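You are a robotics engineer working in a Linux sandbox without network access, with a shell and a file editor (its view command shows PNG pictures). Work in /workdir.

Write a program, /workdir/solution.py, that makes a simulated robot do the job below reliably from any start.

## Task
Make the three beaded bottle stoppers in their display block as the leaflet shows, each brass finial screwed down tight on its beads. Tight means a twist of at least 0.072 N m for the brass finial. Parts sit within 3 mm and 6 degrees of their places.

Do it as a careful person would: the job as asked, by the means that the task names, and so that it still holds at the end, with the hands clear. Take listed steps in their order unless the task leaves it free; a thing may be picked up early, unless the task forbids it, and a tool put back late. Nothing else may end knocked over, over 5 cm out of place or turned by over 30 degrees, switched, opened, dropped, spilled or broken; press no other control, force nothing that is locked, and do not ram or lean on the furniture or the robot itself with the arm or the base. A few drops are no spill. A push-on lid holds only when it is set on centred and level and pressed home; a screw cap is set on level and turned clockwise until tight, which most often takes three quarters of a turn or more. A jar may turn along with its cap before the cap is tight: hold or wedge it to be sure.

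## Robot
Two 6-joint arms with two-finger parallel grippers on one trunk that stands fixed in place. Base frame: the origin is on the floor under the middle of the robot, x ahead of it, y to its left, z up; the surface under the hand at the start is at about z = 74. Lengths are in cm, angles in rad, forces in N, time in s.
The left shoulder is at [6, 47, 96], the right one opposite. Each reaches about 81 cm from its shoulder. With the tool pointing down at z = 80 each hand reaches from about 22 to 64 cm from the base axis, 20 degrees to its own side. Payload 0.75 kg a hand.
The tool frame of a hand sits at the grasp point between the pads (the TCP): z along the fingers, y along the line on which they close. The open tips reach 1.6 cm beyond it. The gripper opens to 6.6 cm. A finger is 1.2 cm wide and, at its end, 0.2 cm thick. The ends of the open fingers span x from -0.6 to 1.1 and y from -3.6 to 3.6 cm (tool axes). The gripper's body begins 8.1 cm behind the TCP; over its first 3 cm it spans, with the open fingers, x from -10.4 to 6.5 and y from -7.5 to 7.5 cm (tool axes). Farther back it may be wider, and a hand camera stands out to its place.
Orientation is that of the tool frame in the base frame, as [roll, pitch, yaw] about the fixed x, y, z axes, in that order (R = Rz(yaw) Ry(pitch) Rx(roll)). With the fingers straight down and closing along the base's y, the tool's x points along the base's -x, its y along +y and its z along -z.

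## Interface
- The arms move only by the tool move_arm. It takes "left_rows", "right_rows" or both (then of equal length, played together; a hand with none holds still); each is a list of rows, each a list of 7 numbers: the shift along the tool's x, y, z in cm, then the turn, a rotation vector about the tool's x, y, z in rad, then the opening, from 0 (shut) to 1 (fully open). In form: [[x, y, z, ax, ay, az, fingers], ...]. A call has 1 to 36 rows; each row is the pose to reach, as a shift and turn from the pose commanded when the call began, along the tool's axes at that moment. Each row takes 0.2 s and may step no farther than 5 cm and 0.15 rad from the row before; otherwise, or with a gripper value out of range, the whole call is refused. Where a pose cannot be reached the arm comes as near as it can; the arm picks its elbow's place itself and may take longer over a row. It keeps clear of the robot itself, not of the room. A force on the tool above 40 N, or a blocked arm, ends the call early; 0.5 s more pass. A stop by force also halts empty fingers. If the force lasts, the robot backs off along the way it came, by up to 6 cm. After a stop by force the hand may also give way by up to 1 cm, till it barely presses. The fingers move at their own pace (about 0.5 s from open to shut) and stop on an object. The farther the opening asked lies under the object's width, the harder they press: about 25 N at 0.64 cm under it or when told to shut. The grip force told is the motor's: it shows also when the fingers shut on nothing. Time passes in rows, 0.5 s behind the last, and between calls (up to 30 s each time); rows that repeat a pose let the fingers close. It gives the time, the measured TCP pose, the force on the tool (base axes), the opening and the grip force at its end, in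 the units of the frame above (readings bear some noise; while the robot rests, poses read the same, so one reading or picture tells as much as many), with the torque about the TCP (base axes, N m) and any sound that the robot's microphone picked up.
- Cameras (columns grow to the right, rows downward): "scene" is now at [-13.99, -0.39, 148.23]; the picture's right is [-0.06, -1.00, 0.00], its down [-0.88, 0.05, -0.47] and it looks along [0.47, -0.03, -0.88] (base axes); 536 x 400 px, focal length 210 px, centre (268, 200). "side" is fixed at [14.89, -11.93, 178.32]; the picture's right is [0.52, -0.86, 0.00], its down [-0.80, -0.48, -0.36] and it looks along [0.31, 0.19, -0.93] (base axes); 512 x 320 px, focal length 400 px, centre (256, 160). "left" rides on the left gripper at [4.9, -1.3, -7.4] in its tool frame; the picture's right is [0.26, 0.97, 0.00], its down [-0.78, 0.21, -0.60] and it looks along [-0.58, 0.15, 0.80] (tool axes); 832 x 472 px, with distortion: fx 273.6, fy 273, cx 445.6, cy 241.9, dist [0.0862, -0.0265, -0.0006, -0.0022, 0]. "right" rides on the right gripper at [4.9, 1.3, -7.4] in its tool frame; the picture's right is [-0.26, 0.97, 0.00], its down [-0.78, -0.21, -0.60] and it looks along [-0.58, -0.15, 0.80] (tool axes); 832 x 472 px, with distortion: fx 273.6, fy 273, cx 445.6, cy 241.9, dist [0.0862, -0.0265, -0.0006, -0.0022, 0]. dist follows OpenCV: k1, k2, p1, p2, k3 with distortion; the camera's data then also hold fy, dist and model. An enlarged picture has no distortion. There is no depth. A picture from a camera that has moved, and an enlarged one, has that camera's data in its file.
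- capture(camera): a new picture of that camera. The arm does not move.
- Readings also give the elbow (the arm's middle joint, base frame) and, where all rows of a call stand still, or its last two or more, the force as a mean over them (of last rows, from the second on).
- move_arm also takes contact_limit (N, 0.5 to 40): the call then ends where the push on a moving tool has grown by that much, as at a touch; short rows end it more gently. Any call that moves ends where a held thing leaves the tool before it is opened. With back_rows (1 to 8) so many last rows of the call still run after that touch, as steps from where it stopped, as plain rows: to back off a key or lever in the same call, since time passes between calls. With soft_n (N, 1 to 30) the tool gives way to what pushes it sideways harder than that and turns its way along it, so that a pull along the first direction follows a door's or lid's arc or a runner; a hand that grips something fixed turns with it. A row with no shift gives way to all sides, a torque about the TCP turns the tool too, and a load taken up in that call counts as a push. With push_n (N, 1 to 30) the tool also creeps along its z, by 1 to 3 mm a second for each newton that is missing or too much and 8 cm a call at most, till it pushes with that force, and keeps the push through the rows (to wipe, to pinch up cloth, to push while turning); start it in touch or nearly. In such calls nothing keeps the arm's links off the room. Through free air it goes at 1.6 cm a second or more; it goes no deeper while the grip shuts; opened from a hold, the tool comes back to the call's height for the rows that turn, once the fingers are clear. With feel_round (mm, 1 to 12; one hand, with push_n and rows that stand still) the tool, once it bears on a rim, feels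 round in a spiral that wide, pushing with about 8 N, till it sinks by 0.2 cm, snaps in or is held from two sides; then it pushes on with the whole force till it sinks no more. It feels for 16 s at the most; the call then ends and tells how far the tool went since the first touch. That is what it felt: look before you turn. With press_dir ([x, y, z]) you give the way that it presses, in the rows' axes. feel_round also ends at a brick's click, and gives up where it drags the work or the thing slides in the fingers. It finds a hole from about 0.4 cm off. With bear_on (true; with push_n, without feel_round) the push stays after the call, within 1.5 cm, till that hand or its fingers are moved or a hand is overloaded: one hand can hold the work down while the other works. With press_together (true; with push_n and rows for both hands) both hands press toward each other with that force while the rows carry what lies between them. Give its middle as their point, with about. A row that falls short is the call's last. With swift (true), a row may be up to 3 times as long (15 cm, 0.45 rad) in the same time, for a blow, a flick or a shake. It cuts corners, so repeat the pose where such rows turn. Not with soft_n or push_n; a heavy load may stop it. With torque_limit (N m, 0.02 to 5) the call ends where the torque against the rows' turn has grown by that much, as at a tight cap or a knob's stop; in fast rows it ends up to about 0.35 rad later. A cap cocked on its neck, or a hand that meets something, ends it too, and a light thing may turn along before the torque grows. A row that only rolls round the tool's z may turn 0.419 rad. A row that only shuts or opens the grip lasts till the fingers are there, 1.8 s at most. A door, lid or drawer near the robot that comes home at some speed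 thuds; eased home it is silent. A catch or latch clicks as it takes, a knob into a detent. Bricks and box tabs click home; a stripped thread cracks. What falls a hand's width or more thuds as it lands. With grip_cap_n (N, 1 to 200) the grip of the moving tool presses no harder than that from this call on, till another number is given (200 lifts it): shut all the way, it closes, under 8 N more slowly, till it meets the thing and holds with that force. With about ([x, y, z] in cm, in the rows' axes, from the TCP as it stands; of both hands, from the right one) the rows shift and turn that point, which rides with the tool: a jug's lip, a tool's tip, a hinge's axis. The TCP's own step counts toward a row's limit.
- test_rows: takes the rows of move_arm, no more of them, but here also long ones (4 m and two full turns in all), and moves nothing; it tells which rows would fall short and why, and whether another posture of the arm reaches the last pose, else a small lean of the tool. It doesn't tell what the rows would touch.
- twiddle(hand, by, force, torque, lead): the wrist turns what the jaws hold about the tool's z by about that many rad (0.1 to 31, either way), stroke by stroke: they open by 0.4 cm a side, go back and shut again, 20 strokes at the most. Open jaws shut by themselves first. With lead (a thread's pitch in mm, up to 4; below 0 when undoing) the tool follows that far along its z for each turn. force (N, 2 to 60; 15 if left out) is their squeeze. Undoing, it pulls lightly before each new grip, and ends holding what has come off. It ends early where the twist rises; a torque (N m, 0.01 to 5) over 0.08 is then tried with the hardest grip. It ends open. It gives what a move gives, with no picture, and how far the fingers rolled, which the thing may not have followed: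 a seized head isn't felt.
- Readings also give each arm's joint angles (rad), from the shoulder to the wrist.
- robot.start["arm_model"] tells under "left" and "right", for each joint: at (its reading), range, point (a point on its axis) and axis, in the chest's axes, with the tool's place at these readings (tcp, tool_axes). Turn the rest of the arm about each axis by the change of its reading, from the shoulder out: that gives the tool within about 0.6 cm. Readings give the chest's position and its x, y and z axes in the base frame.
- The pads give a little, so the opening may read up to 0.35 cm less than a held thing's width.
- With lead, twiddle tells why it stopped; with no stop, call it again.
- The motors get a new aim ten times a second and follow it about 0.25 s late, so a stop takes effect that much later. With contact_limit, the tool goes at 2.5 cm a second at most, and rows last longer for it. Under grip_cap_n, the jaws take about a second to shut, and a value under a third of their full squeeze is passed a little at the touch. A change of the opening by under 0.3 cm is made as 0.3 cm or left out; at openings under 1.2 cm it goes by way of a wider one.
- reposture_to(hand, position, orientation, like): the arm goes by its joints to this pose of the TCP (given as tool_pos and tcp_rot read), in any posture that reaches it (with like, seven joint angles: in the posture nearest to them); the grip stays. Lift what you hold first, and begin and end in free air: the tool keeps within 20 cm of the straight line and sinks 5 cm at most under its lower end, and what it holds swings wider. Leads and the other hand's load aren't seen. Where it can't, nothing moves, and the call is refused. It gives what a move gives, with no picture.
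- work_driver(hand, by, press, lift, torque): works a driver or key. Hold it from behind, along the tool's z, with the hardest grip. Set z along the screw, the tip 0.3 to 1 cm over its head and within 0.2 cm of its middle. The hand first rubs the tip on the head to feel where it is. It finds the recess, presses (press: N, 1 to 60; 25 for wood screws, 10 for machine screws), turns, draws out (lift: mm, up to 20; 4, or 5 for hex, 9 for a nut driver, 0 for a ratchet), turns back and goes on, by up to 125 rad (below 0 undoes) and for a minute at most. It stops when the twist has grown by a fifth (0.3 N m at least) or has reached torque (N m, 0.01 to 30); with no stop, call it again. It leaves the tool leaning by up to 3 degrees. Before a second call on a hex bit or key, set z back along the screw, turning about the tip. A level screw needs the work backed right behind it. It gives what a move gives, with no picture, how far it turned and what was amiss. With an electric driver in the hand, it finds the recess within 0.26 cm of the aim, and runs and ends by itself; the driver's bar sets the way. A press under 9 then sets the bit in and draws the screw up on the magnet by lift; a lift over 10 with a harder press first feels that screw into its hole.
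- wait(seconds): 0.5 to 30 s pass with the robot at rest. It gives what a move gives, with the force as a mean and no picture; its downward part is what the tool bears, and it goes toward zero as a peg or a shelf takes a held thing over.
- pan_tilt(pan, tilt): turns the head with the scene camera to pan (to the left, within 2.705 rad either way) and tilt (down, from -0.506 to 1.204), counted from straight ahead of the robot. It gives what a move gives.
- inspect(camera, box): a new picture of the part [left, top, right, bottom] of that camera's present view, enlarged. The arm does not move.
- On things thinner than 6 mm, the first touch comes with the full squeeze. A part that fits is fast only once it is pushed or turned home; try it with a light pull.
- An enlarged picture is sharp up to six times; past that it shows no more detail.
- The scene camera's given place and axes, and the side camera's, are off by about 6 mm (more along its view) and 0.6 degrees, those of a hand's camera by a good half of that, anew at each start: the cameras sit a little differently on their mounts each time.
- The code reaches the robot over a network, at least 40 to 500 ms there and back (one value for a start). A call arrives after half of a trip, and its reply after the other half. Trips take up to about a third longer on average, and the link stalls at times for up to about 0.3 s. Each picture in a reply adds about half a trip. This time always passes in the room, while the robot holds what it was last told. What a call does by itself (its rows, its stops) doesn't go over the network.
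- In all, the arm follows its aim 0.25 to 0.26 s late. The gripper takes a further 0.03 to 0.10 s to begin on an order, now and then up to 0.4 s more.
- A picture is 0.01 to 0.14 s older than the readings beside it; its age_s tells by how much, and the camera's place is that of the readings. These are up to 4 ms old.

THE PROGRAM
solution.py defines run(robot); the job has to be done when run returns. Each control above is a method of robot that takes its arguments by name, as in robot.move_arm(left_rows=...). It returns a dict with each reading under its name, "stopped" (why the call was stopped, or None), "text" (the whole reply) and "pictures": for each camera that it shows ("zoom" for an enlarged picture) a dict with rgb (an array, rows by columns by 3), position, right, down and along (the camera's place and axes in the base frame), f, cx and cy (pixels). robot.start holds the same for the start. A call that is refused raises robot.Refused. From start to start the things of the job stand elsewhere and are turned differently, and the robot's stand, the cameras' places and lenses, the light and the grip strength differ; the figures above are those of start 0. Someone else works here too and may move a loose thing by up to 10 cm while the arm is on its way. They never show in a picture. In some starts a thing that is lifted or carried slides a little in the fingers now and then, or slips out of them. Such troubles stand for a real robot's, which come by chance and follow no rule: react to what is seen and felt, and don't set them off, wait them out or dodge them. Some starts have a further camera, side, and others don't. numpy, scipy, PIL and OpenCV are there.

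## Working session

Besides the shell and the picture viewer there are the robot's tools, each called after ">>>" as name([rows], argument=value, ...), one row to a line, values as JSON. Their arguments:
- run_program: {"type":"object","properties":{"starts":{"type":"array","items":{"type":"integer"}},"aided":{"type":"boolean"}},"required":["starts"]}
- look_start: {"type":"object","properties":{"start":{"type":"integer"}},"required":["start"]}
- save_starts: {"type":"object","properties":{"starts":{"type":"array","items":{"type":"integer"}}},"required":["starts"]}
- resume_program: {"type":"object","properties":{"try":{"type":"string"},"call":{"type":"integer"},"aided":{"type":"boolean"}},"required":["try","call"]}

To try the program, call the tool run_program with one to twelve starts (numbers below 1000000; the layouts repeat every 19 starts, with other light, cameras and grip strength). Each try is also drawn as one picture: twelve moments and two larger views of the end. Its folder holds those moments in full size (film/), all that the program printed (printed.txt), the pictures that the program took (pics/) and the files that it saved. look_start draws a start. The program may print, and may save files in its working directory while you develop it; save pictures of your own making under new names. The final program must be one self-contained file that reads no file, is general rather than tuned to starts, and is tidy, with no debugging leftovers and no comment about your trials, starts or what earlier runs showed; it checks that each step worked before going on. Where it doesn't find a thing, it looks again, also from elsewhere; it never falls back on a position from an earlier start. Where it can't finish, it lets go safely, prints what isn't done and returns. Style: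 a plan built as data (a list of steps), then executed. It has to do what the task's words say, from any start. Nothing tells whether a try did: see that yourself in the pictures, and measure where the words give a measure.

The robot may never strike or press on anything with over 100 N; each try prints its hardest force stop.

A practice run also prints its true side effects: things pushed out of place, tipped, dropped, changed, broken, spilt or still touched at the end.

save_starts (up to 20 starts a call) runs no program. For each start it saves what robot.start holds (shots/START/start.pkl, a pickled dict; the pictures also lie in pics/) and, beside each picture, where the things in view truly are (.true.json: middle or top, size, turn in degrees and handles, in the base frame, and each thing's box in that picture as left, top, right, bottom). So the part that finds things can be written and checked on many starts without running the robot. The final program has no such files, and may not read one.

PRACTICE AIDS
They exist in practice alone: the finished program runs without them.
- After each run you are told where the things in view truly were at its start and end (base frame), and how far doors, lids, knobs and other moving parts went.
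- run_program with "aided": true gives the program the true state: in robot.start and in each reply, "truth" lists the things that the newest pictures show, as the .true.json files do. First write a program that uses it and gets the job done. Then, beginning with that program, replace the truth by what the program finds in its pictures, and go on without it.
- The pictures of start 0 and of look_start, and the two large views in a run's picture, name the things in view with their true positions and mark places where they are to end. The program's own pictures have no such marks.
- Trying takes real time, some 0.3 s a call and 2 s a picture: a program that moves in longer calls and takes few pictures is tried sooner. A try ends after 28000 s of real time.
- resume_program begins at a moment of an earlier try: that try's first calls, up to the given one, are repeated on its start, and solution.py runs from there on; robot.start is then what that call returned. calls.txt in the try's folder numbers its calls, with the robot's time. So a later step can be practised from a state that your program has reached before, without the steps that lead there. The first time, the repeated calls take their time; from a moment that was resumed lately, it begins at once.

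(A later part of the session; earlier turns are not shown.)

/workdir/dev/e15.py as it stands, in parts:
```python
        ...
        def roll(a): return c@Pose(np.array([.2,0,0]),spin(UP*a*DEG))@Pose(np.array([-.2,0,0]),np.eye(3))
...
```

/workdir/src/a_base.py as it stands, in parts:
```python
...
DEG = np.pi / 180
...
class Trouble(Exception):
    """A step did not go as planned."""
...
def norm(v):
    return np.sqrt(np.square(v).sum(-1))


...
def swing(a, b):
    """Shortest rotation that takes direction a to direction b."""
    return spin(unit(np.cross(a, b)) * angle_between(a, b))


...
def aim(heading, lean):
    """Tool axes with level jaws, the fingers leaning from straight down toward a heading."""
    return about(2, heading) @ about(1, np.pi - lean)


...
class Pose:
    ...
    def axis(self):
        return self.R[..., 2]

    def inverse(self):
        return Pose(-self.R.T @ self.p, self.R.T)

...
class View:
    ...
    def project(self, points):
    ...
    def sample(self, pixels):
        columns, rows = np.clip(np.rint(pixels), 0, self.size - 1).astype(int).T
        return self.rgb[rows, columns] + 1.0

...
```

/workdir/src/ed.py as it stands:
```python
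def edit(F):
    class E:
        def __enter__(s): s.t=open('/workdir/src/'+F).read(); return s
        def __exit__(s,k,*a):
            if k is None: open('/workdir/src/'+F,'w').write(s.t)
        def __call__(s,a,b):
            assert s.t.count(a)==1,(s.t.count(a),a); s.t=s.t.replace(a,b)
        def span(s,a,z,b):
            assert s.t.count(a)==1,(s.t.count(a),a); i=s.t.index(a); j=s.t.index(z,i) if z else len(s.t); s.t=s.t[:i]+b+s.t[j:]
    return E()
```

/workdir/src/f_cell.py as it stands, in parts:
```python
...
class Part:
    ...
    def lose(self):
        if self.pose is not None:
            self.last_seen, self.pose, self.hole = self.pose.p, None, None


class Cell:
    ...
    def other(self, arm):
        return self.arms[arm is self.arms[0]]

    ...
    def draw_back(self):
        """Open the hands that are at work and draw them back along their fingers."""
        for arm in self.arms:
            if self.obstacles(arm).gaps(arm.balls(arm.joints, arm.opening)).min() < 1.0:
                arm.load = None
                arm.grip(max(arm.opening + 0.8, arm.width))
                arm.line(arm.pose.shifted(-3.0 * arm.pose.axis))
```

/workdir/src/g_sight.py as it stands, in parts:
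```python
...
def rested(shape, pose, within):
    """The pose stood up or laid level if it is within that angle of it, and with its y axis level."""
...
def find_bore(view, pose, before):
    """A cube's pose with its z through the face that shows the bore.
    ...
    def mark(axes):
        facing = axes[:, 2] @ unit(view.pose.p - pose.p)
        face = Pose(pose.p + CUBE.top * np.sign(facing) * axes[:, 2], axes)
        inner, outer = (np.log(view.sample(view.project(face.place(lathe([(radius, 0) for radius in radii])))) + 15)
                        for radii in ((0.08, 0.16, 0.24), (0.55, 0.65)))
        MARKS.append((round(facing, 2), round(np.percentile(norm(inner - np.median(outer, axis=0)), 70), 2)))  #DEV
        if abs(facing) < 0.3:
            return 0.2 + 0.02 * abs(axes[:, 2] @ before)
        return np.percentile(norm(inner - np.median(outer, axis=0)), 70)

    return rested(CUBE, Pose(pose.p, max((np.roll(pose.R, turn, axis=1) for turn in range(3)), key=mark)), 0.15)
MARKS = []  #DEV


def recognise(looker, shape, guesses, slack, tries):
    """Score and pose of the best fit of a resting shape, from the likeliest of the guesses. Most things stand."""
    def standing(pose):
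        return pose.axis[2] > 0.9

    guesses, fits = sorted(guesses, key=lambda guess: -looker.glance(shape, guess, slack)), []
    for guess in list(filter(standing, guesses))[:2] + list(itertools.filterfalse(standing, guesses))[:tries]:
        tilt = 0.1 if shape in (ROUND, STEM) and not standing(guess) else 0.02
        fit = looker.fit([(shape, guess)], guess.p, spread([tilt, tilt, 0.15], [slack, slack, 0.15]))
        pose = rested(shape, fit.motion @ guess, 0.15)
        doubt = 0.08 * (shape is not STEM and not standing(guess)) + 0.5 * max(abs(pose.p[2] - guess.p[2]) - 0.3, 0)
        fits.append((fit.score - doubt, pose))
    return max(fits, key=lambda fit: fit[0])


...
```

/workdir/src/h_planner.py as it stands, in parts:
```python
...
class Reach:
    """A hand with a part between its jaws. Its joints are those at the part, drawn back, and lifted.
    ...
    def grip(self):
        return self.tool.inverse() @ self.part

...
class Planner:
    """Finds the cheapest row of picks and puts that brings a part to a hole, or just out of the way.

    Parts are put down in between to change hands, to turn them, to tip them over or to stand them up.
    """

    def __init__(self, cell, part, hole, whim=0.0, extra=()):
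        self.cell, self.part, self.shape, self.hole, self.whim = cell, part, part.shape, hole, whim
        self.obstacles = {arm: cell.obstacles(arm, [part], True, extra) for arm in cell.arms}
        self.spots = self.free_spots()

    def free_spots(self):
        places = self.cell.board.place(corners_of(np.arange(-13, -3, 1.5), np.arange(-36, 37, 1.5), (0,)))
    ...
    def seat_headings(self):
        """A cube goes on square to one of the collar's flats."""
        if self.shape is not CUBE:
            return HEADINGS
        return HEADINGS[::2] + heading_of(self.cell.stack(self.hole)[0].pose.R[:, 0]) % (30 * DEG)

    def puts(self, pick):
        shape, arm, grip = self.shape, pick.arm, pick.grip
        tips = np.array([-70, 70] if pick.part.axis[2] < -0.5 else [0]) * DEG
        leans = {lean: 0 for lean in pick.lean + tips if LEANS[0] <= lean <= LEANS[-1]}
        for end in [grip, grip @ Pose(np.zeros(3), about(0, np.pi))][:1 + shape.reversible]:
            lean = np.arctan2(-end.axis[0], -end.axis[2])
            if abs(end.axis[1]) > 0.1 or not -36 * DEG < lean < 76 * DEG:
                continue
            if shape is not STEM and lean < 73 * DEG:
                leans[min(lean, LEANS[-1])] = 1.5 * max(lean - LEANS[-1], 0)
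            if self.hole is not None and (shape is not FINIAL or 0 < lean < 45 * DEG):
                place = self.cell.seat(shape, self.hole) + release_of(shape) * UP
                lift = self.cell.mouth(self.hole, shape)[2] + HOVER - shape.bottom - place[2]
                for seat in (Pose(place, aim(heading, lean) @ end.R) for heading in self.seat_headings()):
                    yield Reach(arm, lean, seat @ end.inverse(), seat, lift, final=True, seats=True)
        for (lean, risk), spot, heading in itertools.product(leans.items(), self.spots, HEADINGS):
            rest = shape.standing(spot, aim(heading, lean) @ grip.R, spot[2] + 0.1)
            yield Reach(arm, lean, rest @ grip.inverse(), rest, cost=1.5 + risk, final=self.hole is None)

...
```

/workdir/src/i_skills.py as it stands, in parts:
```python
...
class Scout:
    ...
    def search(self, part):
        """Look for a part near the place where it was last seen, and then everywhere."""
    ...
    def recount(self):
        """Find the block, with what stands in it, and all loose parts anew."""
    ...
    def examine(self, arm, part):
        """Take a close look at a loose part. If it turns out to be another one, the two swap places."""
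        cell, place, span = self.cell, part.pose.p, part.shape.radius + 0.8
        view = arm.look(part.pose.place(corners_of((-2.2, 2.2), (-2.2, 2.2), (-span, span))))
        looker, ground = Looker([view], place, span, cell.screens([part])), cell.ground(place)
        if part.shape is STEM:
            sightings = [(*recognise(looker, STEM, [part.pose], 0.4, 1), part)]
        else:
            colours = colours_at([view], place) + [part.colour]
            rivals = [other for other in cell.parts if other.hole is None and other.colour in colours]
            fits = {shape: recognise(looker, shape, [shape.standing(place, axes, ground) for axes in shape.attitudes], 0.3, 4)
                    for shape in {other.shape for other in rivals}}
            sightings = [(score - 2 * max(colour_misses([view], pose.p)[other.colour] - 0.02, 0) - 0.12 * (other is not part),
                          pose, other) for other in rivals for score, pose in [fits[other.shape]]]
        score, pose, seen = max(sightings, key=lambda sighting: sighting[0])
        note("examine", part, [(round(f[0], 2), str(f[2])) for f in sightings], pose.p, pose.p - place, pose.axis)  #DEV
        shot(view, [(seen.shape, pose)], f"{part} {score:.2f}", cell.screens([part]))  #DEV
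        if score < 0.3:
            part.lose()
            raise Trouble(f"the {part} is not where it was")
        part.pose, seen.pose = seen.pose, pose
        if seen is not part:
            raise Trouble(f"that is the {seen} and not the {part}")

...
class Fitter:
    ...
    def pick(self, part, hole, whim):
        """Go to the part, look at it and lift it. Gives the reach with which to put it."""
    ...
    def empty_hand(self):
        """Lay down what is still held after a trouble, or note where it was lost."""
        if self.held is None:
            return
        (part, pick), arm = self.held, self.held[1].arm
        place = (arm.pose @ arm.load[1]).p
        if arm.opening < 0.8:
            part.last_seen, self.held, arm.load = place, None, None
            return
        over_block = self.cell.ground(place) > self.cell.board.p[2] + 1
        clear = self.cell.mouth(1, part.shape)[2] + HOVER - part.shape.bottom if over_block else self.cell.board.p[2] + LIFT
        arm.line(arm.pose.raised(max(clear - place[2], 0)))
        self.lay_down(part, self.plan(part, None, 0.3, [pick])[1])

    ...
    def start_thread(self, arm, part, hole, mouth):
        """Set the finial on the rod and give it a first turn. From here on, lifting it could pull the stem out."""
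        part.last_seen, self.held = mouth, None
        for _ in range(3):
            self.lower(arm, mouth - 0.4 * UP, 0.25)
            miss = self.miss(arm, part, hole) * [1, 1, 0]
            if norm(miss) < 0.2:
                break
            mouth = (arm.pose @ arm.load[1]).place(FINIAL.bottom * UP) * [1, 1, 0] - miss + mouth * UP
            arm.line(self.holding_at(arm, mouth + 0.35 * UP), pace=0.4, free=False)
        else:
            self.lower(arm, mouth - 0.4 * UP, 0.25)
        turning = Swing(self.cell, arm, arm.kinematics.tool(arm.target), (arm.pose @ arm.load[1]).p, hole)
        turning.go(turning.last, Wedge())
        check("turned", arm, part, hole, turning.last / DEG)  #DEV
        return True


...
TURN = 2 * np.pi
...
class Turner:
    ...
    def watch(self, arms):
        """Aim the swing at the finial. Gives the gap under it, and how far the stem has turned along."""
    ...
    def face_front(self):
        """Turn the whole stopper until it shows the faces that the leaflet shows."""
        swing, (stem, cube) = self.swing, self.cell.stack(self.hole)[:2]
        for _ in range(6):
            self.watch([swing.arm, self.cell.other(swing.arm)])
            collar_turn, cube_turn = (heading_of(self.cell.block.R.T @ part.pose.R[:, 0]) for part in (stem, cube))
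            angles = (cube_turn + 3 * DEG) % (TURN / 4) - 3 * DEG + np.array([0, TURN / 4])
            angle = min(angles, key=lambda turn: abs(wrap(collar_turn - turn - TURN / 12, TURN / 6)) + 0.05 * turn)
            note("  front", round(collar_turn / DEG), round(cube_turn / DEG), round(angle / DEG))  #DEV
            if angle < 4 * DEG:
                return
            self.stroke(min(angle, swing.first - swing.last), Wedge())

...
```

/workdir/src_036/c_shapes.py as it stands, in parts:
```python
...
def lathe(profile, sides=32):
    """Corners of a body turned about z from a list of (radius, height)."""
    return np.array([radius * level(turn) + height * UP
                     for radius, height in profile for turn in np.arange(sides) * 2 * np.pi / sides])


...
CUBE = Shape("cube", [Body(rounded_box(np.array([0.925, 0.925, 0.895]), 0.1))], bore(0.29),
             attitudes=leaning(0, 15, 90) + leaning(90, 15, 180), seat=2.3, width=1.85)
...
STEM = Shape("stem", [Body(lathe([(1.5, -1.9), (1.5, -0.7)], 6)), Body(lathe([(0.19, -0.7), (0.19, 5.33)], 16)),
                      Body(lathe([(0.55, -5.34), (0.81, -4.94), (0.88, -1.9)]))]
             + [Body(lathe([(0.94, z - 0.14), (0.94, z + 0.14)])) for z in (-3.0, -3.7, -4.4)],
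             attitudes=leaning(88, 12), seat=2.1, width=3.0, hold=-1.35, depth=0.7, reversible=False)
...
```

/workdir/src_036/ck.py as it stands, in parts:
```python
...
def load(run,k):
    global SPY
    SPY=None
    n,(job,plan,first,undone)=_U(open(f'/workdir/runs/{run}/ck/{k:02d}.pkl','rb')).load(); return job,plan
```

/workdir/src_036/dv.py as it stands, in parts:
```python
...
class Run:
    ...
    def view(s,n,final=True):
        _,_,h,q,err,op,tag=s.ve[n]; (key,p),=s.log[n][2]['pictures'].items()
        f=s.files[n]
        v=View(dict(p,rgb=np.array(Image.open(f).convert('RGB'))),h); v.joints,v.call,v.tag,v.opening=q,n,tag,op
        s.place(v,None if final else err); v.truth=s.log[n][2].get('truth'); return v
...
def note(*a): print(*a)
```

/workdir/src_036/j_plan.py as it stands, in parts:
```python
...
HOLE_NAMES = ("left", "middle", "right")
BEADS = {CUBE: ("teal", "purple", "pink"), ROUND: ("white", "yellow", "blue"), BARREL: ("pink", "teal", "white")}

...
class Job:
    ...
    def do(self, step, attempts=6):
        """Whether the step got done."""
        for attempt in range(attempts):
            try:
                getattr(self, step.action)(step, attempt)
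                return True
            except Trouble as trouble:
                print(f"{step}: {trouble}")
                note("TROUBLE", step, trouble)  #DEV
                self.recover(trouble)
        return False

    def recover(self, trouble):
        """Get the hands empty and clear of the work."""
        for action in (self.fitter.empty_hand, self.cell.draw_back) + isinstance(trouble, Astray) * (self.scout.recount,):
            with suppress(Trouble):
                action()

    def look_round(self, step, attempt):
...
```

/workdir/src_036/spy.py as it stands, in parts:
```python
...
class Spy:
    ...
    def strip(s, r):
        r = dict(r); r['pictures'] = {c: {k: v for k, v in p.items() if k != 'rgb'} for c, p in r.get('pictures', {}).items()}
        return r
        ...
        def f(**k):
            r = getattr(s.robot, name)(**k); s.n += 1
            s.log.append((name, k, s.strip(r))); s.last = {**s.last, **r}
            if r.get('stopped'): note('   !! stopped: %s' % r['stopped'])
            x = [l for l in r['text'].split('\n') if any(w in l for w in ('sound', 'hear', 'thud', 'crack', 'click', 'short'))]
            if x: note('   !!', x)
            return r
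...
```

```bash
cd /workdir/src; cat > /tmp/e.py <<'E'
exec(open('/workdir/src/ed.py').read())
with edit('g_sight.py') as e:
    e.span("        face = Pose(pose.p + CUBE.top","def recognise(",'''        if abs(facing) < 0.3:
            return 0.45 + 0.02 * abs(axes[:, 2] @ before)
        face = Pose(pose.p + CUBE.top * np.sign(facing) * axes[:, 2], axes)
        inner, outer = (np.log(view.sample(view.project(face.place(lathe([(radius, 0) for radius in radii])))) + 15)
                        for radii in ((0.08, 0.16, 0.24), (0.55, 0.65)))
        return np.percentile(norm(inner - np.median(outer, axis=0)), 70)

    return rested(CUBE, Pose(pose.p, max((np.roll(pose.R, turn, axis=1) for turn in range(3)), key=mark)), 0.15)


''')
with edit('h_planner.py') as e:
    e('''                for seat in (Pose(place, aim(heading, lean) @ end.R) for heading in self.seat_headings()):
                    yield Reach(arm, lean, seat @ end.inverse(), seat, lift, final=True, seats=True)
''','''                doubt = 6.0 * (shape is not STEM and pick.part.axis[2] < 0.9)
                for seat in (Pose(place, aim(heading, lean) @ end.R) for heading in self.seat_headings()):
                    yield Reach(arm, lean, seat @ end.inverse(), seat, lift, doubt, final=True, seats=True)
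''')
    e('''    Parts are put down in between to change hands, to turn them, to tip them over or to stand them up.
''','''    Parts are put down in between to change hands, to turn them or to tip them over. A lying bead is
    stood up first if that can be done, since only then is its bore sure.
''')
with edit('i_skills.py') as e:
    e('''        note("examine", part,''','''        if seen.shape is CUBE:
            pose = find_bore(view, pose, part.pose.axis)
        note("examine", part,''')
    e('''        if score < 0.3:
            part.lose()
            raise Trouble(f"the {part} is not where it was")''','''        if score < 0.37:
            part.lose()
            raise Trouble(f"the {part} is not where it was")''')
    e('''        for _ in range(6):
            self.watch([swing.arm, self.cell.other(swing.arm)])''','''        for _ in range(8):
            self.watch([swing.arm, self.cell.other(swing.arm)])''')
    e("(cube_turn + 3 * DEG) % (TURN / 4) - 3 * DEG +","(cube_turn + 14 * DEG) % (TURN / 4) - 14 * DEG +")
    e("            if angle < 4 * DEG:\n","            if abs(angle) < 3.5 * DEG:\n")
    e('''        (part, pick), arm = self.held, self.held[1].arm
        place = (arm.pose @ arm.load[1]).p
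''','''        (part, pick), arm = self.held, self.held[1].arm
        arm.grip(0)
        place = (arm.pose @ arm.load[1]).p
''')
    e('''        part.last_seen, self.held = mouth, None
''','''        part.last_seen, self.held = mouth, None
''')
with edit('j_plan.py') as e:
    e('''            try:
                getattr(self, step.action)(step, attempt)
                return True
            except Trouble as trouble:''','''            try:
                self.fitter.empty_hand()
                getattr(self, step.action)(step, attempt)
                return True
            except MISHAPS as trouble:''')
    e('''                note("TROUBLE", step, trouble)  #DEV
''','''                note("TROUBLE", step, trouble, "" if isinstance(trouble, Trouble) else _tb.format_exc())  #DEV
''')
    e('''        for action in (self.fitter.empty_hand, self.cell.draw_back) + isinstance(trouble, Astray) * (self.scout.recount,):
            with suppress(Trouble):
                action()
''','''        with suppress(*MISHAPS):
            self.fitter.empty_hand()
            self.cell.draw_back()
            if isinstance(trouble, Astray):
                self.scout.recount()
''')
    e('''BEADS = {''','''MISHAPS = (Trouble, ValueError, IndexError, cv2.error)
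BEADS = {''')
E
python3 /tmp/e.py; for r in 57 58 60 63 64 65 66 72 74; do python3 t33.py 038_start$r | grep -v holds | python3 -c "
import sys,re
for l in sys.stdin:
    if l.startswith('##'): print(l.strip()); continue
    S=re.findall(r'\[(\d+) g(\S+) f(\S+)/(\S+) n(\S+) s(\d)\]',l)
    if S:
        F=re.findall(r'\{(\S+) (\S+) (\S+) .*?stem yaw (\S+)\}',l)
        print('  ',len(S),' '.join('%s:%s/%s,n%s,s%s'%(s[0],s[2],s[3],s[4],s[5]) for s in S[-8:]),'g',S[-1][1],'fronts',len(F))
"; done
```

```text
## 038_start57
   31 45:-2/-2,n2064,s2 45:-0/0,n2110,s2 45:4/4,n2128,s2 45:24/23,n2142,s3 45:19/20,n2144,s4 45:-3/-4,n2180,s4 45:2/2,n2219,s4 45:10/11,n2251,s4 g 0.12 fronts 1
   26 105:-3/-4,n1994,s1 105:-4/-3,n2089,s1 105:57/58,n2118,s2 45:23/24,n2121,s3 45:-3/-3,n2157,s3 45:3/3,n2198,s3 45:22/21,n2199,s4 45:-0/0,n2225,s4 g 0.00 fronts 6
   27 105:5/4,n2098,s1 105:86/86,n2106,s2 45:3/3,n2153,s2 45:45/46,n2153,s3 45:-0/0,n2202,s3 45:45/45,n2201,s4 45:0/0,n2248,s4 45:1/1,n2293,s4 g 0.04 fronts 2
## 038_start58
   26 105:-0/0,n1994,s1 105:1/1,n2087,s1 105:54/53,n2115,s2 45:18/17,n2115,s3 45:21/21,n2117,s4 45:-0/0,n2117,s4 45:2/2,n2117,s4 45:1/0,n2119,s4 g 0.08 fronts 2
   26 105:1/0,n2007,s1 105:2/2,n2103,s1 105:73/74,n2114,s2 45:18/18,n2114,s3 45:21/20,n2116,s4 45:2/2,n2116,s4 45:1/2,n2117,s4 45:17/17,n2117,s5 g 0.14 fronts 2
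   30 98:27/26,n2156,s2 45:24/24,n2174,s3 45:22/22,n2175,s4 45:22/22,n2175,s5 45:23/22,n2175,s6 45:22/23,n2176,s7 45:21/21,n2176,s8 45:25/25,n2176,s9 g 0.18 fronts 2
## 038_start60
   15 98:2/2,n754,s1 98:-1/-1,n853,s1 98:-0/0,n950,s1 98:-1/-1,n1043,s1 98:-0/0,n1134,s1 98:-1/-1,n1229,s1 98:1/1,n1321,s1 98:-0/-1,n1417,s1 g 0.24 fronts 0
   19 45:-2/-2,n2071,s2 45:0/1,n2115,s2 45:6/6,n2141,s2 45:21/20,n2146,s3 45:0/0,n2176,s3 45:20/20,n2177,s4 45:-3/-3,n2216,s4 45:2/2,n2250,s4 g 0.05 fronts 2
   26 105:-4/-4,n1990,s1 105:-3/-3,n2094,s1 105:16/15,n2164,s2 45:25/25,n2171,s3 45:17/17,n2183,s4 45:8/8,n2186,s4 45:2/2,n2200,s4 45:14/14,n2213,s5 g 0.12 fronts 6
   27 105:4/4,n2079,s1 105:77/77,n2103,s2 45:38/38,n2104,s3 45:21/21,n2105,s4 45:22/23,n2109,s5 45:17/16,n2110,s6 45:31/30,n2111,s7 45:-2/-2,n2165,s7 g 0.10 fronts 2
## 038_start63
   53 45:1/1,n2032,s1 45:1/1,n2075,s1 45:4/3,n2117,s1 45:28/29,n2132,s2 45:39/39,n2137,s3 45:-1/-1,n2183,s3 45:-1/-1,n2229,s3 45:2/2,n2272,s3 g 0.10 fronts 3
   57 45:39/39,n2147,s2 45:8/9,n2171,s2 45:36/36,n2172,s3 45:15/15,n2173,s4 45:7/7,n2211,s4 45:24/24,n2220,s5 45:20/20,n2220,s6 45:1/1,n2221,s6 g 0.09 fronts 5
   29 98:1/1,n2078,s1 98:35/35,n2120,s2 45:16/21,n2127,s3 45:18/18,n2136,s4 45:16/16,n2136,s5 45:18/18,n2147,s6 45:6/6,n2191,s6 45:1/1,n2235,s6 g -0.01 fronts 3
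## 038_start64
   31 90:1/2,n2143,s1 90:72/72,n2158,s2 45:19/21,n2159,s3 45:-3/-4,n2208,s3 45:24/22,n2208,s4 45:22/24,n2208,s5 45:18/19,n2208,s6 45:6/4,n2208,s6 g 0.13 fronts 5
   28 105:15/14,n2155,s2 45:27/27,n2170,s3 45:22/22,n2169,s4 45:24/24,n2173,s5 45:20/18,n2174,s6 45:25/26,n2174,s7 45:19/19,n2175,s8 45:26/26,n2176,s9 g -0.02 fronts 2
   29 45:35/35,n2123,s3 45:38/37,n2129,s4 45:39/40,n2129,s5 45:21/20,n2129,s6 45:42/42,n2131,s7 45:10/10,n2150,s7 45:19/19,n2182,s8 45:19/20,n2182,s9 g 0.04 fronts 2
## 038_start65
   31 90:20/20,n2124,s2 45:-1/-1,n2168,s2 45:27/27,n2167,s3 45:27/26,n2168,s4 45:18/19,n2168,s5 45:-3/-3,n2213,s5 45:33/32,n2213,s6 45:-0/0,n2261,s6 g 0.10 fronts 3
   28 105:25/25,n2169,s2 45:45/45,n2170,s3 45:27/27,n2179,s4 45:14/14,n2190,s5 45:28/28,n2190,s6 45:20/20,n2190,s7 45:24/24,n2191,s8 45:19/19,n2198,s9 g 0.15 fronts 4
   28 105:95/96,n2107,s2 45:30/34,n2120,s3 45:47/47,n2121,s4 45:46/46,n2123,s5 45:29/28,n2125,s6 45:-3/-3,n2181,s6 45:4/4,n2224,s6 45:2/2,n2268,s6 g -0.05 fronts 4
## 038_start66
   27 105:2/1,n2076,s1 105:65/66,n2114,s2 45:45/45,n2115,s3 45:15/15,n2115,s4 45:37/37,n2121,s5 45:-1/-1,n2168,s5 45:42/42,n2168,s6 45:1/1,n2214,s6 g 0.12 fronts 3
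   27 105:3/2,n2092,s1 105:49/50,n2139,s2 45:20/20,n2139,s3 45:-1/0,n2168,s3 45:21/20,n2168,s4 45:24/24,n2169,s5 45:18/18,n2176,s6 45:0/0,n2177,s6 g 0.16 fronts 2
   29 45:35/35,n2120,s3 45:40/40,n2122,s4 45:16/16,n2122,s5 45:29/29,n2126,s6 45:11/10,n2127,s6 45:24/26,n2143,s7 45:35/34,n2144,s8 45:13/14,n2144,s9 g 0.09 fronts 2
## 038_start72
   55 45:4/3,n2121,s1 45:17/18,n2148,s2 45:23/23,n2165,s3 45:41/41,n2167,s4 45:-1/-1,n2215,s4 45:25/25,n2215,s5 45:-1/-2,n2241,s5 45:-0/0,n2285,s5 g 0.10 fronts 2
   28 105:37/37,n2149,s2 45:36/35,n2158,s3 45:35/35,n2167,s4 45:37/38,n2169,s5 45:-2/-3,n2221,s5 45:40/40,n2221,s6 45:28/29,n2221,s7 45:-4/-4,n2253,s7 g 0.06 fronts 3
## 038_start74
   35 45:-1/-1,n2137,s2 45:3/3,n2179,s2 45:3/3,n2220,s2 45:0/0,n2265,s2 45:-1/-1,n2310,s2 45:5/5,n2350,s2 45:5/4,n2391,s2 45:33/34,n2401,s3 g 0.11 fronts 2
   29 45:39/39,n2128,s3 45:30/30,n2128,s4 45:19/19,n2133,s5 45:22/22,n2134,s6 45:19/18,n2142,s7 45:2/3,n2172,s7 45:22/22,n2173,s8 45:-1/-1,n2199,s8 g 0.17 fronts 2
```

```bash
cd /workdir/src; cat x5.py; cat > t44.py <<'E'
import re,sys,glob,numpy as np
wrap=lambda a,p=360:(a+p/2)%p-p/2
for run in sys.argv[1:]:
  for d in sorted(glob.glob('/workdir/runs/'+run+'*')):
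    print('##',d.split('/')[-1]); last=None; net=0; o=[]; fin=False
    for l in open(d+'/log.txt'):
        if '====' in l:
            if 'screw' not in l:
                if o: print('  ',' '.join(o[-9:]),'| end',round(net))
                o=[]; last=None; net=0
            fin='finial' in l
        m=re.search(r'true (\[.*?\]) yaw (\S+) tilt (\S+) stem (\[.*?\]) yaw (\S+)',l)
        if m and fin:
            f,s=float(m[2]),float(m[5])
            if ' miss ' in l: net=0
            elif last: net-=wrap(f-s-last[0]+last[1]); fo=-wrap(s-last[1])
            last=f,s
        m=re.search(r'stroke (\d+) stage (\d+)',l)
        if m: o.append('%s/%d:%d(s%s)'%(m[1],fo,net,m[2]))
    if o: print('  ',' '.join(o[-9:]),'| end',round(net))
E
python3 t44.py 038 | cut -c1-220
```

```text
RESUME = '/workdir/runs/023_start42/ck/07.pkl'
class Meter:
    def __init__(s, job): s.job, s.rel, s.tot, s.sy, s.stot = job, None, 0, None, 0
    def __call__(s, *tag):
        T = SPY.last['truth']; L, R = s.job.cell.arms; p = L.pose.p
        f, st = (min([t for t in T if n in t['name']], key=lambda t: norm(np.array(t['centre']) - p)) for n in ('finial', 'stem'))
        rel = f['yaw'] - st['yaw']
        if s.rel is not None: s.tot -= wrap(rel - s.rel, 360); s.stot -= wrap(st['yaw'] - s.sy, 360)
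        s.rel, s.sy = rel, st['yaw']
        note('M', *tag, 'net', s.tot, 'stem', s.stot, 'tilt', st['tilt'], f['tilt'], f['centre'], st['centre'], 'open', L.opening, R.opening, L.reading('finger_force'), 'F', L.reading('force'), 'T %.3f' % (np.array(L.reading('wrist_torque')) @ L.told.axis), 'TR', R.reading('wrist_torque')[2])
def collar_tool(p,h,lean,hold=-1.12,depth=0.95):
    ax=aim(h*DEG,lean*DEG); return Pose(p+hold*UP-ax@[0.22,0,depth],ax)
def EXPERIMENT(job):
    cell = job.cell; L, R = cell.arms; stack = cell.stack(1); stem = stack[0]
    tool = collar_tool(stem.pose.p, 30, 72)
    cell.travel(R, R.solve(tool.shifted(-4 * tool.axis), EASY_JOINTS), 4.2)
    view = job.scout.look_at([R], 1, stack[1].pose.p)[0]
    fit = Looker([view], stem.pose.p, 3).fit([(COLLAR, stem.pose), (CUBE, stack[1].pose)], stem.pose.p, spread([0.01, 0.01, 0.1], 0.15))
    shot(view, [(COLLAR, fit.motion @ stem.pose)], 'collar'); note('collar', fit.score, fit.motion.place(stem.pose.p) - stem.pose.p)
    seen = fit.motion.place(stem.pose.p); tool = tool.shifted(seen - stem.pose.p)
    R.line(tool.shifted(-2 * tool.axis), tool); R.settle(tool); R.grip(0); note('collar grip', R.opening)
    grips = [(p.shape, R.pose.inverse() @ p.pose.shifted(seen - stem.pose.p)) for p in stack]
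    for p in stack: p.pose = None; p.hole = None
    R.line(tool.raised(2), pace=0.4); R.line(tool.raised(7))
    there = collar_tool(np.array([40, 12, 88.]), 70, 72)
    Arm.STRIDE = Arm.STRIDE / 3; R.follow(R.sweep(R.target, R.solve(there))); R.settle(there); Arm.STRIDE = Arm.STRIDE * 3
    things = [(s, R.pose @ g) for s, g in grips]; top = things[-1][1]
    def hand(h, up=0): return hand_at(FINIAL, top, swing(UP, top.axis) @ aim(h * DEG, 0)).shifted(up * top.axis)
    L.width = 3.2
    L.follow(L.sweep(L.target, L.solve(hand(-90, 9), EASY_JOINTS))); L.line(hand(-90, 3))
    views = []
    for h in (-90, -150):
        L.line(hand(h, 3)); views.append(L.look(top.p + corners_of((-2, 2), (-2, 2), (-7, 1))))
    fit = Looker(views, top.p - 2 * UP, 5, R.look().screens).fit(things[1:], top.p, spread(0.03, 0.3))
    for v in views: shot(v, [(s, fit.motion @ p) for s, p in things], '%.2f' % fit.score)
    note('fit', fit.score, top.gap_to(fit.motion @ top)); top = fit.motion @ top
    m = Meter(job); m('start')
    if fit.score < 0.35: return
    def true_top(): return np.array(min([t for t in SPY.last['truth'] if 'finial' in t['name']], key=lambda t: norm(np.array(t['centre']) - L.pose.p))['centre'])
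    offset = top.p - true_top()
    def stroke(a, b, hold=True):
        top.p = true_top() + offset
        L.line(hand(a)); L.settle(hand(a))
        if hold: L.grip(0)
        m('  a')
        for h in np.linspace(a, b, 9)[1:]:
            L.line(hand(h), free=False); m('  s')
        L.grip(2.8); m('  o')
    L.line(hand(-90, 3))
    for n in (3, -4, 5, -4, 3):
        for _ in range(abs(n)): stroke(*(-90, -150)[::np.sign(n)])
## 038_start57
   90/24:2053(s2) 45/-2:2101(s2) 45/0:2147(s2) 45/4:2165(s2) 45/23:2179(s3) 45/20:2181(s4) 45/-4:2217(s4) 45/2:2256(s4) 45/11:2288(s4) | end 2288
   105/-1:1940(s1) 105/-4:2048(s1) 105/-3:2143(s1) 105/58:2172(s2) 45/24:2175(s3) 45/-3:2211(s3) 45/3:2252(s3) 45/21:2253(s4) 45/0:2279(s4) | end 2279
   105/0:2059(s1) 105/4:2164(s1) 105/86:2172(s2) 45/3:2219(s2) 45/46:2219(s3) 45/0:2268(s3) 45/45:2267(s4) 45/0:2314(s4) 45/1:2359(s4) | end 2359
## 038_start58
   105/1:1955(s1) 105/0:2061(s1) 105/1:2154(s1) 105/53:2182(s2) 45/17:2182(s3) 45/21:2184(s4) 45/0:2184(s4) 45/2:2184(s4) 45/0:2186(s4) | end 2186
   105/3:1966(s1) 105/0:2073(s1) 105/2:2169(s1) 105/74:2180(s2) 45/18:2180(s3) 45/20:2182(s4) 45/2:2182(s4) 45/2:2183(s4) 45/17:2183(s5) | end 2184
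   98/-2:2110(s1) 98/26:2167(s2) 45/24:2185(s3) 45/22:2186(s4) 45/22:2186(s5) 45/22:2186(s6) 45/23:2187(s7) 45/21:2187(s8) 45/25:2187(s9) | end 2187
## 038_start60
   45/1:2057(s2) 45/-2:2104(s2) 45/1:2148(s2) 45/6:2174(s2) 45/20:2179(s3) 45/0:2209(s3) 45/20:2210(s4) 45/-3:2249(s4) 45/2:2283(s4) | end 2283
   105/1:1888(s1) 105/-4:1993(s1) 105/-3:2097(s1) 105/15:2167(s2) 45/25:2174(s3) 45/17:2186(s4) 45/8:2189(s4) 45/2:2203(s4) 45/14:2216(s5) | end 2216
   105/0:2042(s1) 105/4:2147(s1) 105/77:2171(s2) 45/38:2172(s3) 45/21:2173(s4) 45/23:2177(s5) 45/16:2178(s6) 45/30:2179(s7) 45/-2:2233(s7) | end 2233
## 038_start63
   45/0:2020(s1) 45/1:2064(s1) 45/1:2107(s1) 45/3:2149(s1) 45/29:2164(s2) 45/39:2169(s3) 45/-1:2215(s3) 45/-1:2261(s3) 45/2:2304(s3) | end 2305
   45/-1:2146(s1) 45/39:2152(s2) 45/9:2176(s2) 45/36:2177(s3) 45/15:2178(s4) 45/7:2216(s4) 45/24:2225(s5) 45/20:2225(s6) 45/1:2226(s6) | end 2225
   98/1:2025(s1) 98/1:2119(s1) 98/35:2161(s2) 45/21:2168(s3) 45/18:2177(s4) 45/16:2177(s5) 45/18:2188(s6) 45/6:2232(s6) 45/1:2276(s6) | end 2275
## 038_start64
   90/1:2076(s1) 90/2:2164(s1) 90/72:2179(s2) 45/21:2180(s3) 45/-4:2229(s3) 45/22:2229(s4) 45/24:2229(s5) 45/19:2229(s6) 45/4:2229(s6) | end 2229
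   105/7:2084(s1) 105/14:2162(s2) 45/27:2177(s3) 45/22:2176(s4) 45/24:2180(s5) 45/18:2181(s6) 45/26:2181(s7) 45/19:2182(s8) 45/26:2183(s9) | end 2183
   105/90:2164(s2) 45/35:2176(s3) 45/37:2182(s4) 45/40:2182(s5) 45/20:2182(s6) 45/42:2184(s7) 45/10:2203(s7) 45/19:2235(s8) 45/20:2235(s9) | end 2234
## 038_start65
   90/1:2099(s1) 90/20:2169(s2) 45/-1:2213(s2) 45/27:2212(s3) 45/26:2213(s4) 45/19:2213(s5) 45/-3:2258(s5) 45/32:2258(s6) 45/0:2306(s6) | end 2306
   105/1:2093(s1) 105/25:2170(s2) 45/45:2171(s3) 45/27:2180(s4) 45/14:2191(s5) 45/28:2191(s6) 45/20:2191(s7) 45/24:2192(s8) 45/19:2199(s9) | end 2200
   105/6:2169(s1) 105/96:2170(s2) 45/34:2183(s3) 45/47:2184(s4) 45/46:2186(s5) 45/28:2188(s6) 45/-3:2244(s6) 45/4:2287(s6) 45/2:2331(s6) | end 2330
## 038_start66
   105/0:2025(s1) 105/1:2132(s1) 105/66:2170(s2) 45/45:2171(s3) 45/15:2171(s4) 45/37:2177(s5) 45/-1:2224(s5) 45/42:2224(s6) 45/1:2270(s6) | end 2270
   105/0:2021(s1) 105/2:2128(s1) 105/50:2175(s2) 45/20:2175(s3) 45/0:2204(s3) 45/20:2204(s4) 45/24:2205(s5) 45/18:2212(s6) 45/0:2213(s6) | end 2212
   105/66:2160(s2) 45/35:2172(s3) 45/40:2174(s4) 45/16:2174(s5) 45/29:2178(s6) 45/10:2179(s6) 45/26:2195(s7) 45/34:2196(s8) 45/14:2196(s9) | end 2196
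## 038_start72
   45/-1:2095(s1) 45/3:2137(s1) 45/18:2164(s2) 45/23:2181(s3) 45/41:2183(s4) 45/-1:2231(s4) 45/25:2231(s5) 45/-2:2257(s5) 45/0:2301(s5) | end 2301
   105/-1:2100(s1) 105/37:2164(s2) 45/35:2173(s3) 45/35:2182(s4) 45/38:2184(s5) 45/-3:2236(s5) 45/40:2236(s6) 45/29:2236(s7) 45/-4:2268(s7) | end 2268
## 038_start74
   45/-1:2113(s2) 45/-1:2159(s2) 45/3:2201(s2) 45/3:2242(s2) 45/0:2287(s2) 45/-1:2332(s2) 45/5:2372(s2) 45/4:2413(s2) 45/34:2423(s3) | end 2424
   105/50:2185(s2) 45/39:2186(s3) 45/30:2186(s4) 45/19:2191(s5) 45/22:2192(s6) 45/18:2200(s7) 45/3:2230(s7) 45/22:2231(s8) 45/-1:2257(s8) | end 2257
```

```bash
cd /workdir/src; grep -lc " M " ../runs/0[23]*_start42/log.txt; python3 t44.py 023 036 | cut -c1-200
```

```text
../runs/024_start42/log.txt
../runs/025_start42/log.txt
../runs/026_start42/log.txt
../runs/027_start42/log.txt
../runs/028_start42/log.txt
../runs/029_start42/log.txt
../runs/030_start42/log.txt
../runs/031_start42/log.txt
../runs/032_start42/log.txt
../runs/033_start42/log.txt
../runs/034_start42/log.txt
## 023_start38
## 023_start42
## 036_start57
   45/0:1954(s2) 90/-1:2047(s2) 45/-3:2092(s2) 45/-3:2127(s2) 45/-1:2167(s2) 45/17:2181(s3) 45/18:2182(s4) 45/25:2187(s5) 45/-2:2237(s5) | end 2237
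   105/4:2159(s1) 105/24:2227(s2) 45/9:2253(s2) 45/-1:2279(s2) 45/28:2279(s3) 45/15:2280(s4) 45/0:2322(s4) 45/2:2346(s4) 45/21:2345(s5) | end 2346
## 036_start58
   105/-2:1806(s1) 105/1:1911(s1) 105/1:2016(s1) 105/-2:2121(s1) 105/30:2171(s2) 105/42:2181(s3) 105/44:2181(s4) 105/43:2183(s5) 105/36:2184(s6) | end 2184
   105/-1:1920(s1) 105/-2:2030(s1) 105/-2:2134(s1) 105/38:2179(s2) 45/19:2179(s3) 45/20:2180(s4) 45/9:2197(s4) 45/12:2196(s4) 45/2:2197(s4) | end 2197
## 036_start59
   45/1:2121(s2) 45/3:2163(s2) 45/-2:2209(s2) 45/3:2251(s2) 45/19:2277(s3) 45/2:2320(s3) 45/4:2361(s3) 45/8:2397(s3) 45/13:2429(s4) | end 2429
   45/0:2076(s1) 45/1:2120(s1) 45/2:2162(s1) 45/45:2162(s2) 45/25:2178(s3) 45/19:2182(s4) 45/-2:2219(s4) 45/27:2224(s5) 45/19:2223(s6) | end 2223
   105/1:1907(s1) 105/-1:2015(s1) 105/0:2116(s1) 105/29:2171(s2) 45/41:2178(s3) 45/41:2182(s4) 45/4:2231(s4) 45/23:2251(s5) 45/0:2298(s5) | end 2298
## 036_start61
   105/-1:1929(s1) 105/-3:2038(s1) 105/-2:2148(s1) 105/83:2162(s2) 45/22:2186(s3) 45/4:2233(s3) 45/17:2263(s4) 45/0:2310(s4) 45/3:2349(s4) | end 2349
   105/1:2021(s1) 105/0:2126(s1) 105/47:2169(s2) 45/21:2170(s3) 45/12:2176(s3) 45/-2:2222(s3) 45/6:2222(s3) 45/17:2222(s4) 45/3:2247(s4) | end 2246
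   105/-1:1936(s1) 105/0:2039(s1) 105/4:2144(s1) 105/73:2169(s1) 105/78:2184(s2) 45/17:2185(s3) 45/12:2216(s4) 45/0:2260(s5) 45/23:2260(s6) | end 2259
## 036_start66
## 036_start69
   105/34:2242(s2) 45/3:2285(s2) 45/2:2330(s2) 45/5:2371(s2) 45/13:2405(s3) 45/3:2448(s3) 45/-3:2466(s3) 45/-3:2466(s3) 45/1:2465(s3) | end 2465
   105/7:1967(s1) 105/0:2072(s1) 105/-2:2171(s1) 105/46:2230(s2) 45/30:2237(s3) 45/15:2267(s4) 45/1:2300(s4) 45/1:2347(s4) 45/0:2346(s4) | end 2347
   105/-6:2021(s1) 105/6:2122(s1) 105/37:2182(s2) 45/7:2219(s2) 45/21:2245(s3) 45/2:2291(s3) 45/6:2334(s3) 45/10:2370(s3) 45/2:2412(s3) | end 2411
```

```bash
cd /workdir/src; for r in 031 032 033 034; do echo $r $(grep -c " M " ../runs/${r}_start42/log.txt) $(grep "^RESUME = " ../runs/${r}_start42/solution.py); done; grep " M " ../runs/034_start42/log.txt | python3 -c "
import sys,re
o=[]
for l in sys.stdin:
    m=re.search(r'M\s+(\w+) net (\S+) stem (\S+).* T (\S+)',l)
    if m[1]=='a': o.append('\nA')
    if m[1]!='o': o.append('%d:%s'%(float(m[2]),m[4][:-1] ))
print(' '.join(o))"; awk '/STEP 5 /,/STEP 7 /' ../runs/023_start42/log.txt | grep "true" | cut -c1-200 | (head -8; echo; tail -12)
```

```text
031 191 RESUME = '/workdir/runs/023_start42/ck/07.pkl'
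032 181 RESUME = '/workdir/runs/023_start42/ck/07.pkl'
033 181 RESUME = '/workdir/runs/023_start42/ck/07.pkl'
034 191 RESUME = '/workdir/runs/023_start42/ck/07.pkl'
0:-0.02 
A 1:-0.03 8:-0.04 16:-0.04 23:-0.06 31:-0.06 38:-0.07 45:-0.11 51:-0.08 60:-0.09 
A 60:-0.07 61:0.04 65:-0.06 72:-0.10 79:-0.12 86:-0.11 93:-0.09 100:-0.15 107:-0.09 
A 108:0.00 108:-0.06 109:-0.16 115:-0.15 121:-0.15 127:-0.17 134:-0.16 141:-0.17 147:-0.19 
A 148:-0.03 148:0.14 143:0.19 136:0.15 128:0.17 121:0.14 113:0.14 106:0.14 98:0.09 
A 98:-0.00 98:0.08 93:0.10 85:0.08 78:0.09 70:0.09 63:0.05 55:0.08 48:0.05 
A 48:-0.04 40:0.06 33:0.09 26:0.01 18:0.01 11:0.02 3:0.03 -4:0.07 -11:0.04 
A -12:0.03 -19:0.04 -27:-0.00 -34:0.00 -42:-0.03 -49:0.01 -57:0.01 -64:0.04 -72:0.03 
A -73:-0.02 -66:-0.02 -58:-0.00 -51:0.01 -43:-0.03 -36:-0.01 -29:-0.01 -21:0.02 -14:-0.01 
A -14:-0.00 -6:-0.00 1:-0.02 9:-0.05 16:-0.04 24:-0.06 31:-0.04 39:-0.07 46:-0.12 
A 46:0.03 53:-0.07 60:-0.04 68:-0.05 75:-0.09 82:-0.11 90:-0.13 97:-0.14 105:-0.15 
A 105:0.00 105:-0.09 108:-0.12 115:-0.16 121:-0.14 128:-0.14 135:-0.14 142:-0.19 148:-0.24 
A 148:-0.03 148:-0.07 149:-0.18 155:-0.24 161:-0.24 169:-0.23 176:-0.24 179:-0.21 179:-0.18 
A 179:-0.02 179:0.09 179:0.07 178:0.17 175:0.22 168:0.23 160:0.18 153:0.18 145:0.12 
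A 145:-0.01 145:0.03 142:0.18 135:0.13 128:0.14 120:0.14 113:0.10 107:0.23 107:0.20 
A 106:0.02 107:0.17 107:0.23 106:0.20 106:0.12 106:0.06 106:0.06 106:0.17 105:0.18 
A 105:0.00 103:0.12 96:0.11 88:0.10 81:0.12 74:0.08 67:0.12 58:0.10 51:0.06 
A 51:0.03 54:-0.15 59:-0.18 63:-0.23 64:-0.21 64:-0.16 64:-0.07 64:-0.09 65:-0.11 
A 65:0.01 65:-0.04 65:-0.09 65:-0.17 66:-0.19 66:-0.17 67:-0.11 67:-0.10 67:-0.11 
A 67:0.00 67:-0.08 67:-0.08 67:-0.18 68:-0.19 68:-0.20 69:-0.12 69:-0.11 69:-0.05
 188  312.6    above [-0.1  -0.06 -0.22]  | true [52.0, -3.9, 88.2] yaw -156.0 tilt 2 stem [52.0, -4.0, 81.5] yaw -45.0 tilt 0
 191  314.3    set on [ 0.06 -0.04 -0.13]  | true [52.0, -4.1, 87.5] yaw -157.0 tilt 1 stem [52.0, -4.1, 81.5] yaw -47.0 tilt 0
 192  317.7    turned -59.99999999999999  | true [52.1, -4.0, 87.5] yaw 143.0 tilt 1 stem [52.1, -4.0, 81.5] yaw -52.0 tilt 1
 196  320.6    confirm 0.77 [ 0.04 -0.04  0.02]  | true [52.0, -4.0, 87.5] yaw 143.0 tilt 0 stem [52.0, -4.0, 81.5] yaw -52.0 tilt 0
 199  325.1    watch gap 0.47 followed 5 [0.01 0.07 0.48]  | true [52.0, -4.0, 87.5] yaw 143.0 tilt 0 stem [52.0, -4.0, 81.5] yaw -52.0 tilt 0
 202  329.9    watch gap 0.50 followed 0 [-0.02  0.03  0.52]  | true [52.0, -4.0, 87.5] yaw 143.0 tilt 0 stem [52.0, -4.0, 81.5] yaw -52.0 tilt 0
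 211  345.1    watch gap 0.54 followed 90 [-0.06 -0.1   0.53]  | true [52.0, -4.0, 87.4] yaw 21.0 tilt 0 stem [52.0, -4.0, 81.5] yaw -142.0 tilt 0
 220  360.2    watch gap 0.53 followed 70 [-0.11 -0.1   0.53]  | true [51.9, -4.0, 87.4] yaw -98.0 tilt 0 stem [51.9, -4.0, 81.5] yaw 146.0 tilt 0
```

```bash
cd /workdir/src; python3 - <<'E'
import re
wrap=lambda a,p=360:(a+p/2)%p-p/2
last=None;net=0;o=[];on=False
for l in open('/workdir/runs/023_start42/log.txt'):
    if 'STEP 5 ' in l: on=True
    if 'STEP 7 ' in l: break
    m=re.search(r'true (\[.*?\]) yaw (\S+) tilt (\S+) stem (\[.*?\]) yaw (\S+)',l)
    if m and on:
        f,s=float(m[2]),float(m[5])
        if 'set on' in l: net=0
        elif last: net-=wrap(f-s-last[0]+last[1]); o.append('%d(%d)'%(net,-wrap(s-last[1])))
        last=f,s
print(' '.join(o)); print(last)
E
grep -m3 " M " ../runs/034_start42/log.txt | cut -c1-200; awk '/STEP 6 /,/STEP 7 /' ../runs/038_start58/log.txt | grep "hold\|stroke" | tail -14 | cut -c1-80; tail -5 ../runs/038_start58/printed.txt
```

```text
55(5) 55(0) 55(0) 55(0) 87(90) 134(72) 160(95) 238(43) 339(18) 401(59) 489(34) 591(17) 663(48) 770(14) 825(63) 941(4) 1036(27) 1107(48) 1179(48) 1245(55) 1319(45) 1397(42) 1486(33) 1548(57) 1644(23) 1663(103) 1733(49) 1761(91) 1842(41) 1923(38) 2024(19) 2105(41) 2125(101)
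(-105.0, -30.0)
 423  746.7 M start net 0 stem 0 tilt 0 0 [39.9, 11.9, 93.6] [39.9, 11.9, 88.0] open 3.2 2.52 0.0 F [4.5, -4.5, 1.2] T -0.020 TR 0.01
 427  754.1 M   a net 1.0 stem 0.0 tilt 0 0 [40.0, 11.8, 93.7] [40.0, 11.8, 88.1] open 1.43 2.52 33.6 F [0.9, -1.5, 4.7] T -0.039 TR 0.01
 428  755.3 M   s net 8.0 stem 0.0 tilt 0 0 [40.0, 11.9, 93.6] [39.9, 11.8, 88.1] open 1.43 2.52 32.9 F [1.5, -1.1, 0.2] T -0.049 TR -0.05
 308  627.0   stroke 105 stage 1 left 1260
 310  630.5    hold 1.49 0.03
 314  639.9   stroke 105 stage 2 left 1260
 317  645.4    hold 1.49 0.03
 321  651.8   stroke 45 stage 3 left 693
 323  655.3    hold 1.43 -0.03
 327  661.7   stroke 45 stage 4 left 106
 330  666.4    hold 1.49 0.03
 334  673.2   stroke 45 stage 4 left 60
 336  676.8    hold 1.49 0.03
 340  683.5   stroke 45 stage 4 left 17
 341  685.8    hold 1.49 0.03
 345  692.6   stroke 45 stage 4 left -27
 350  699.1    hold 1.49 0.03
```

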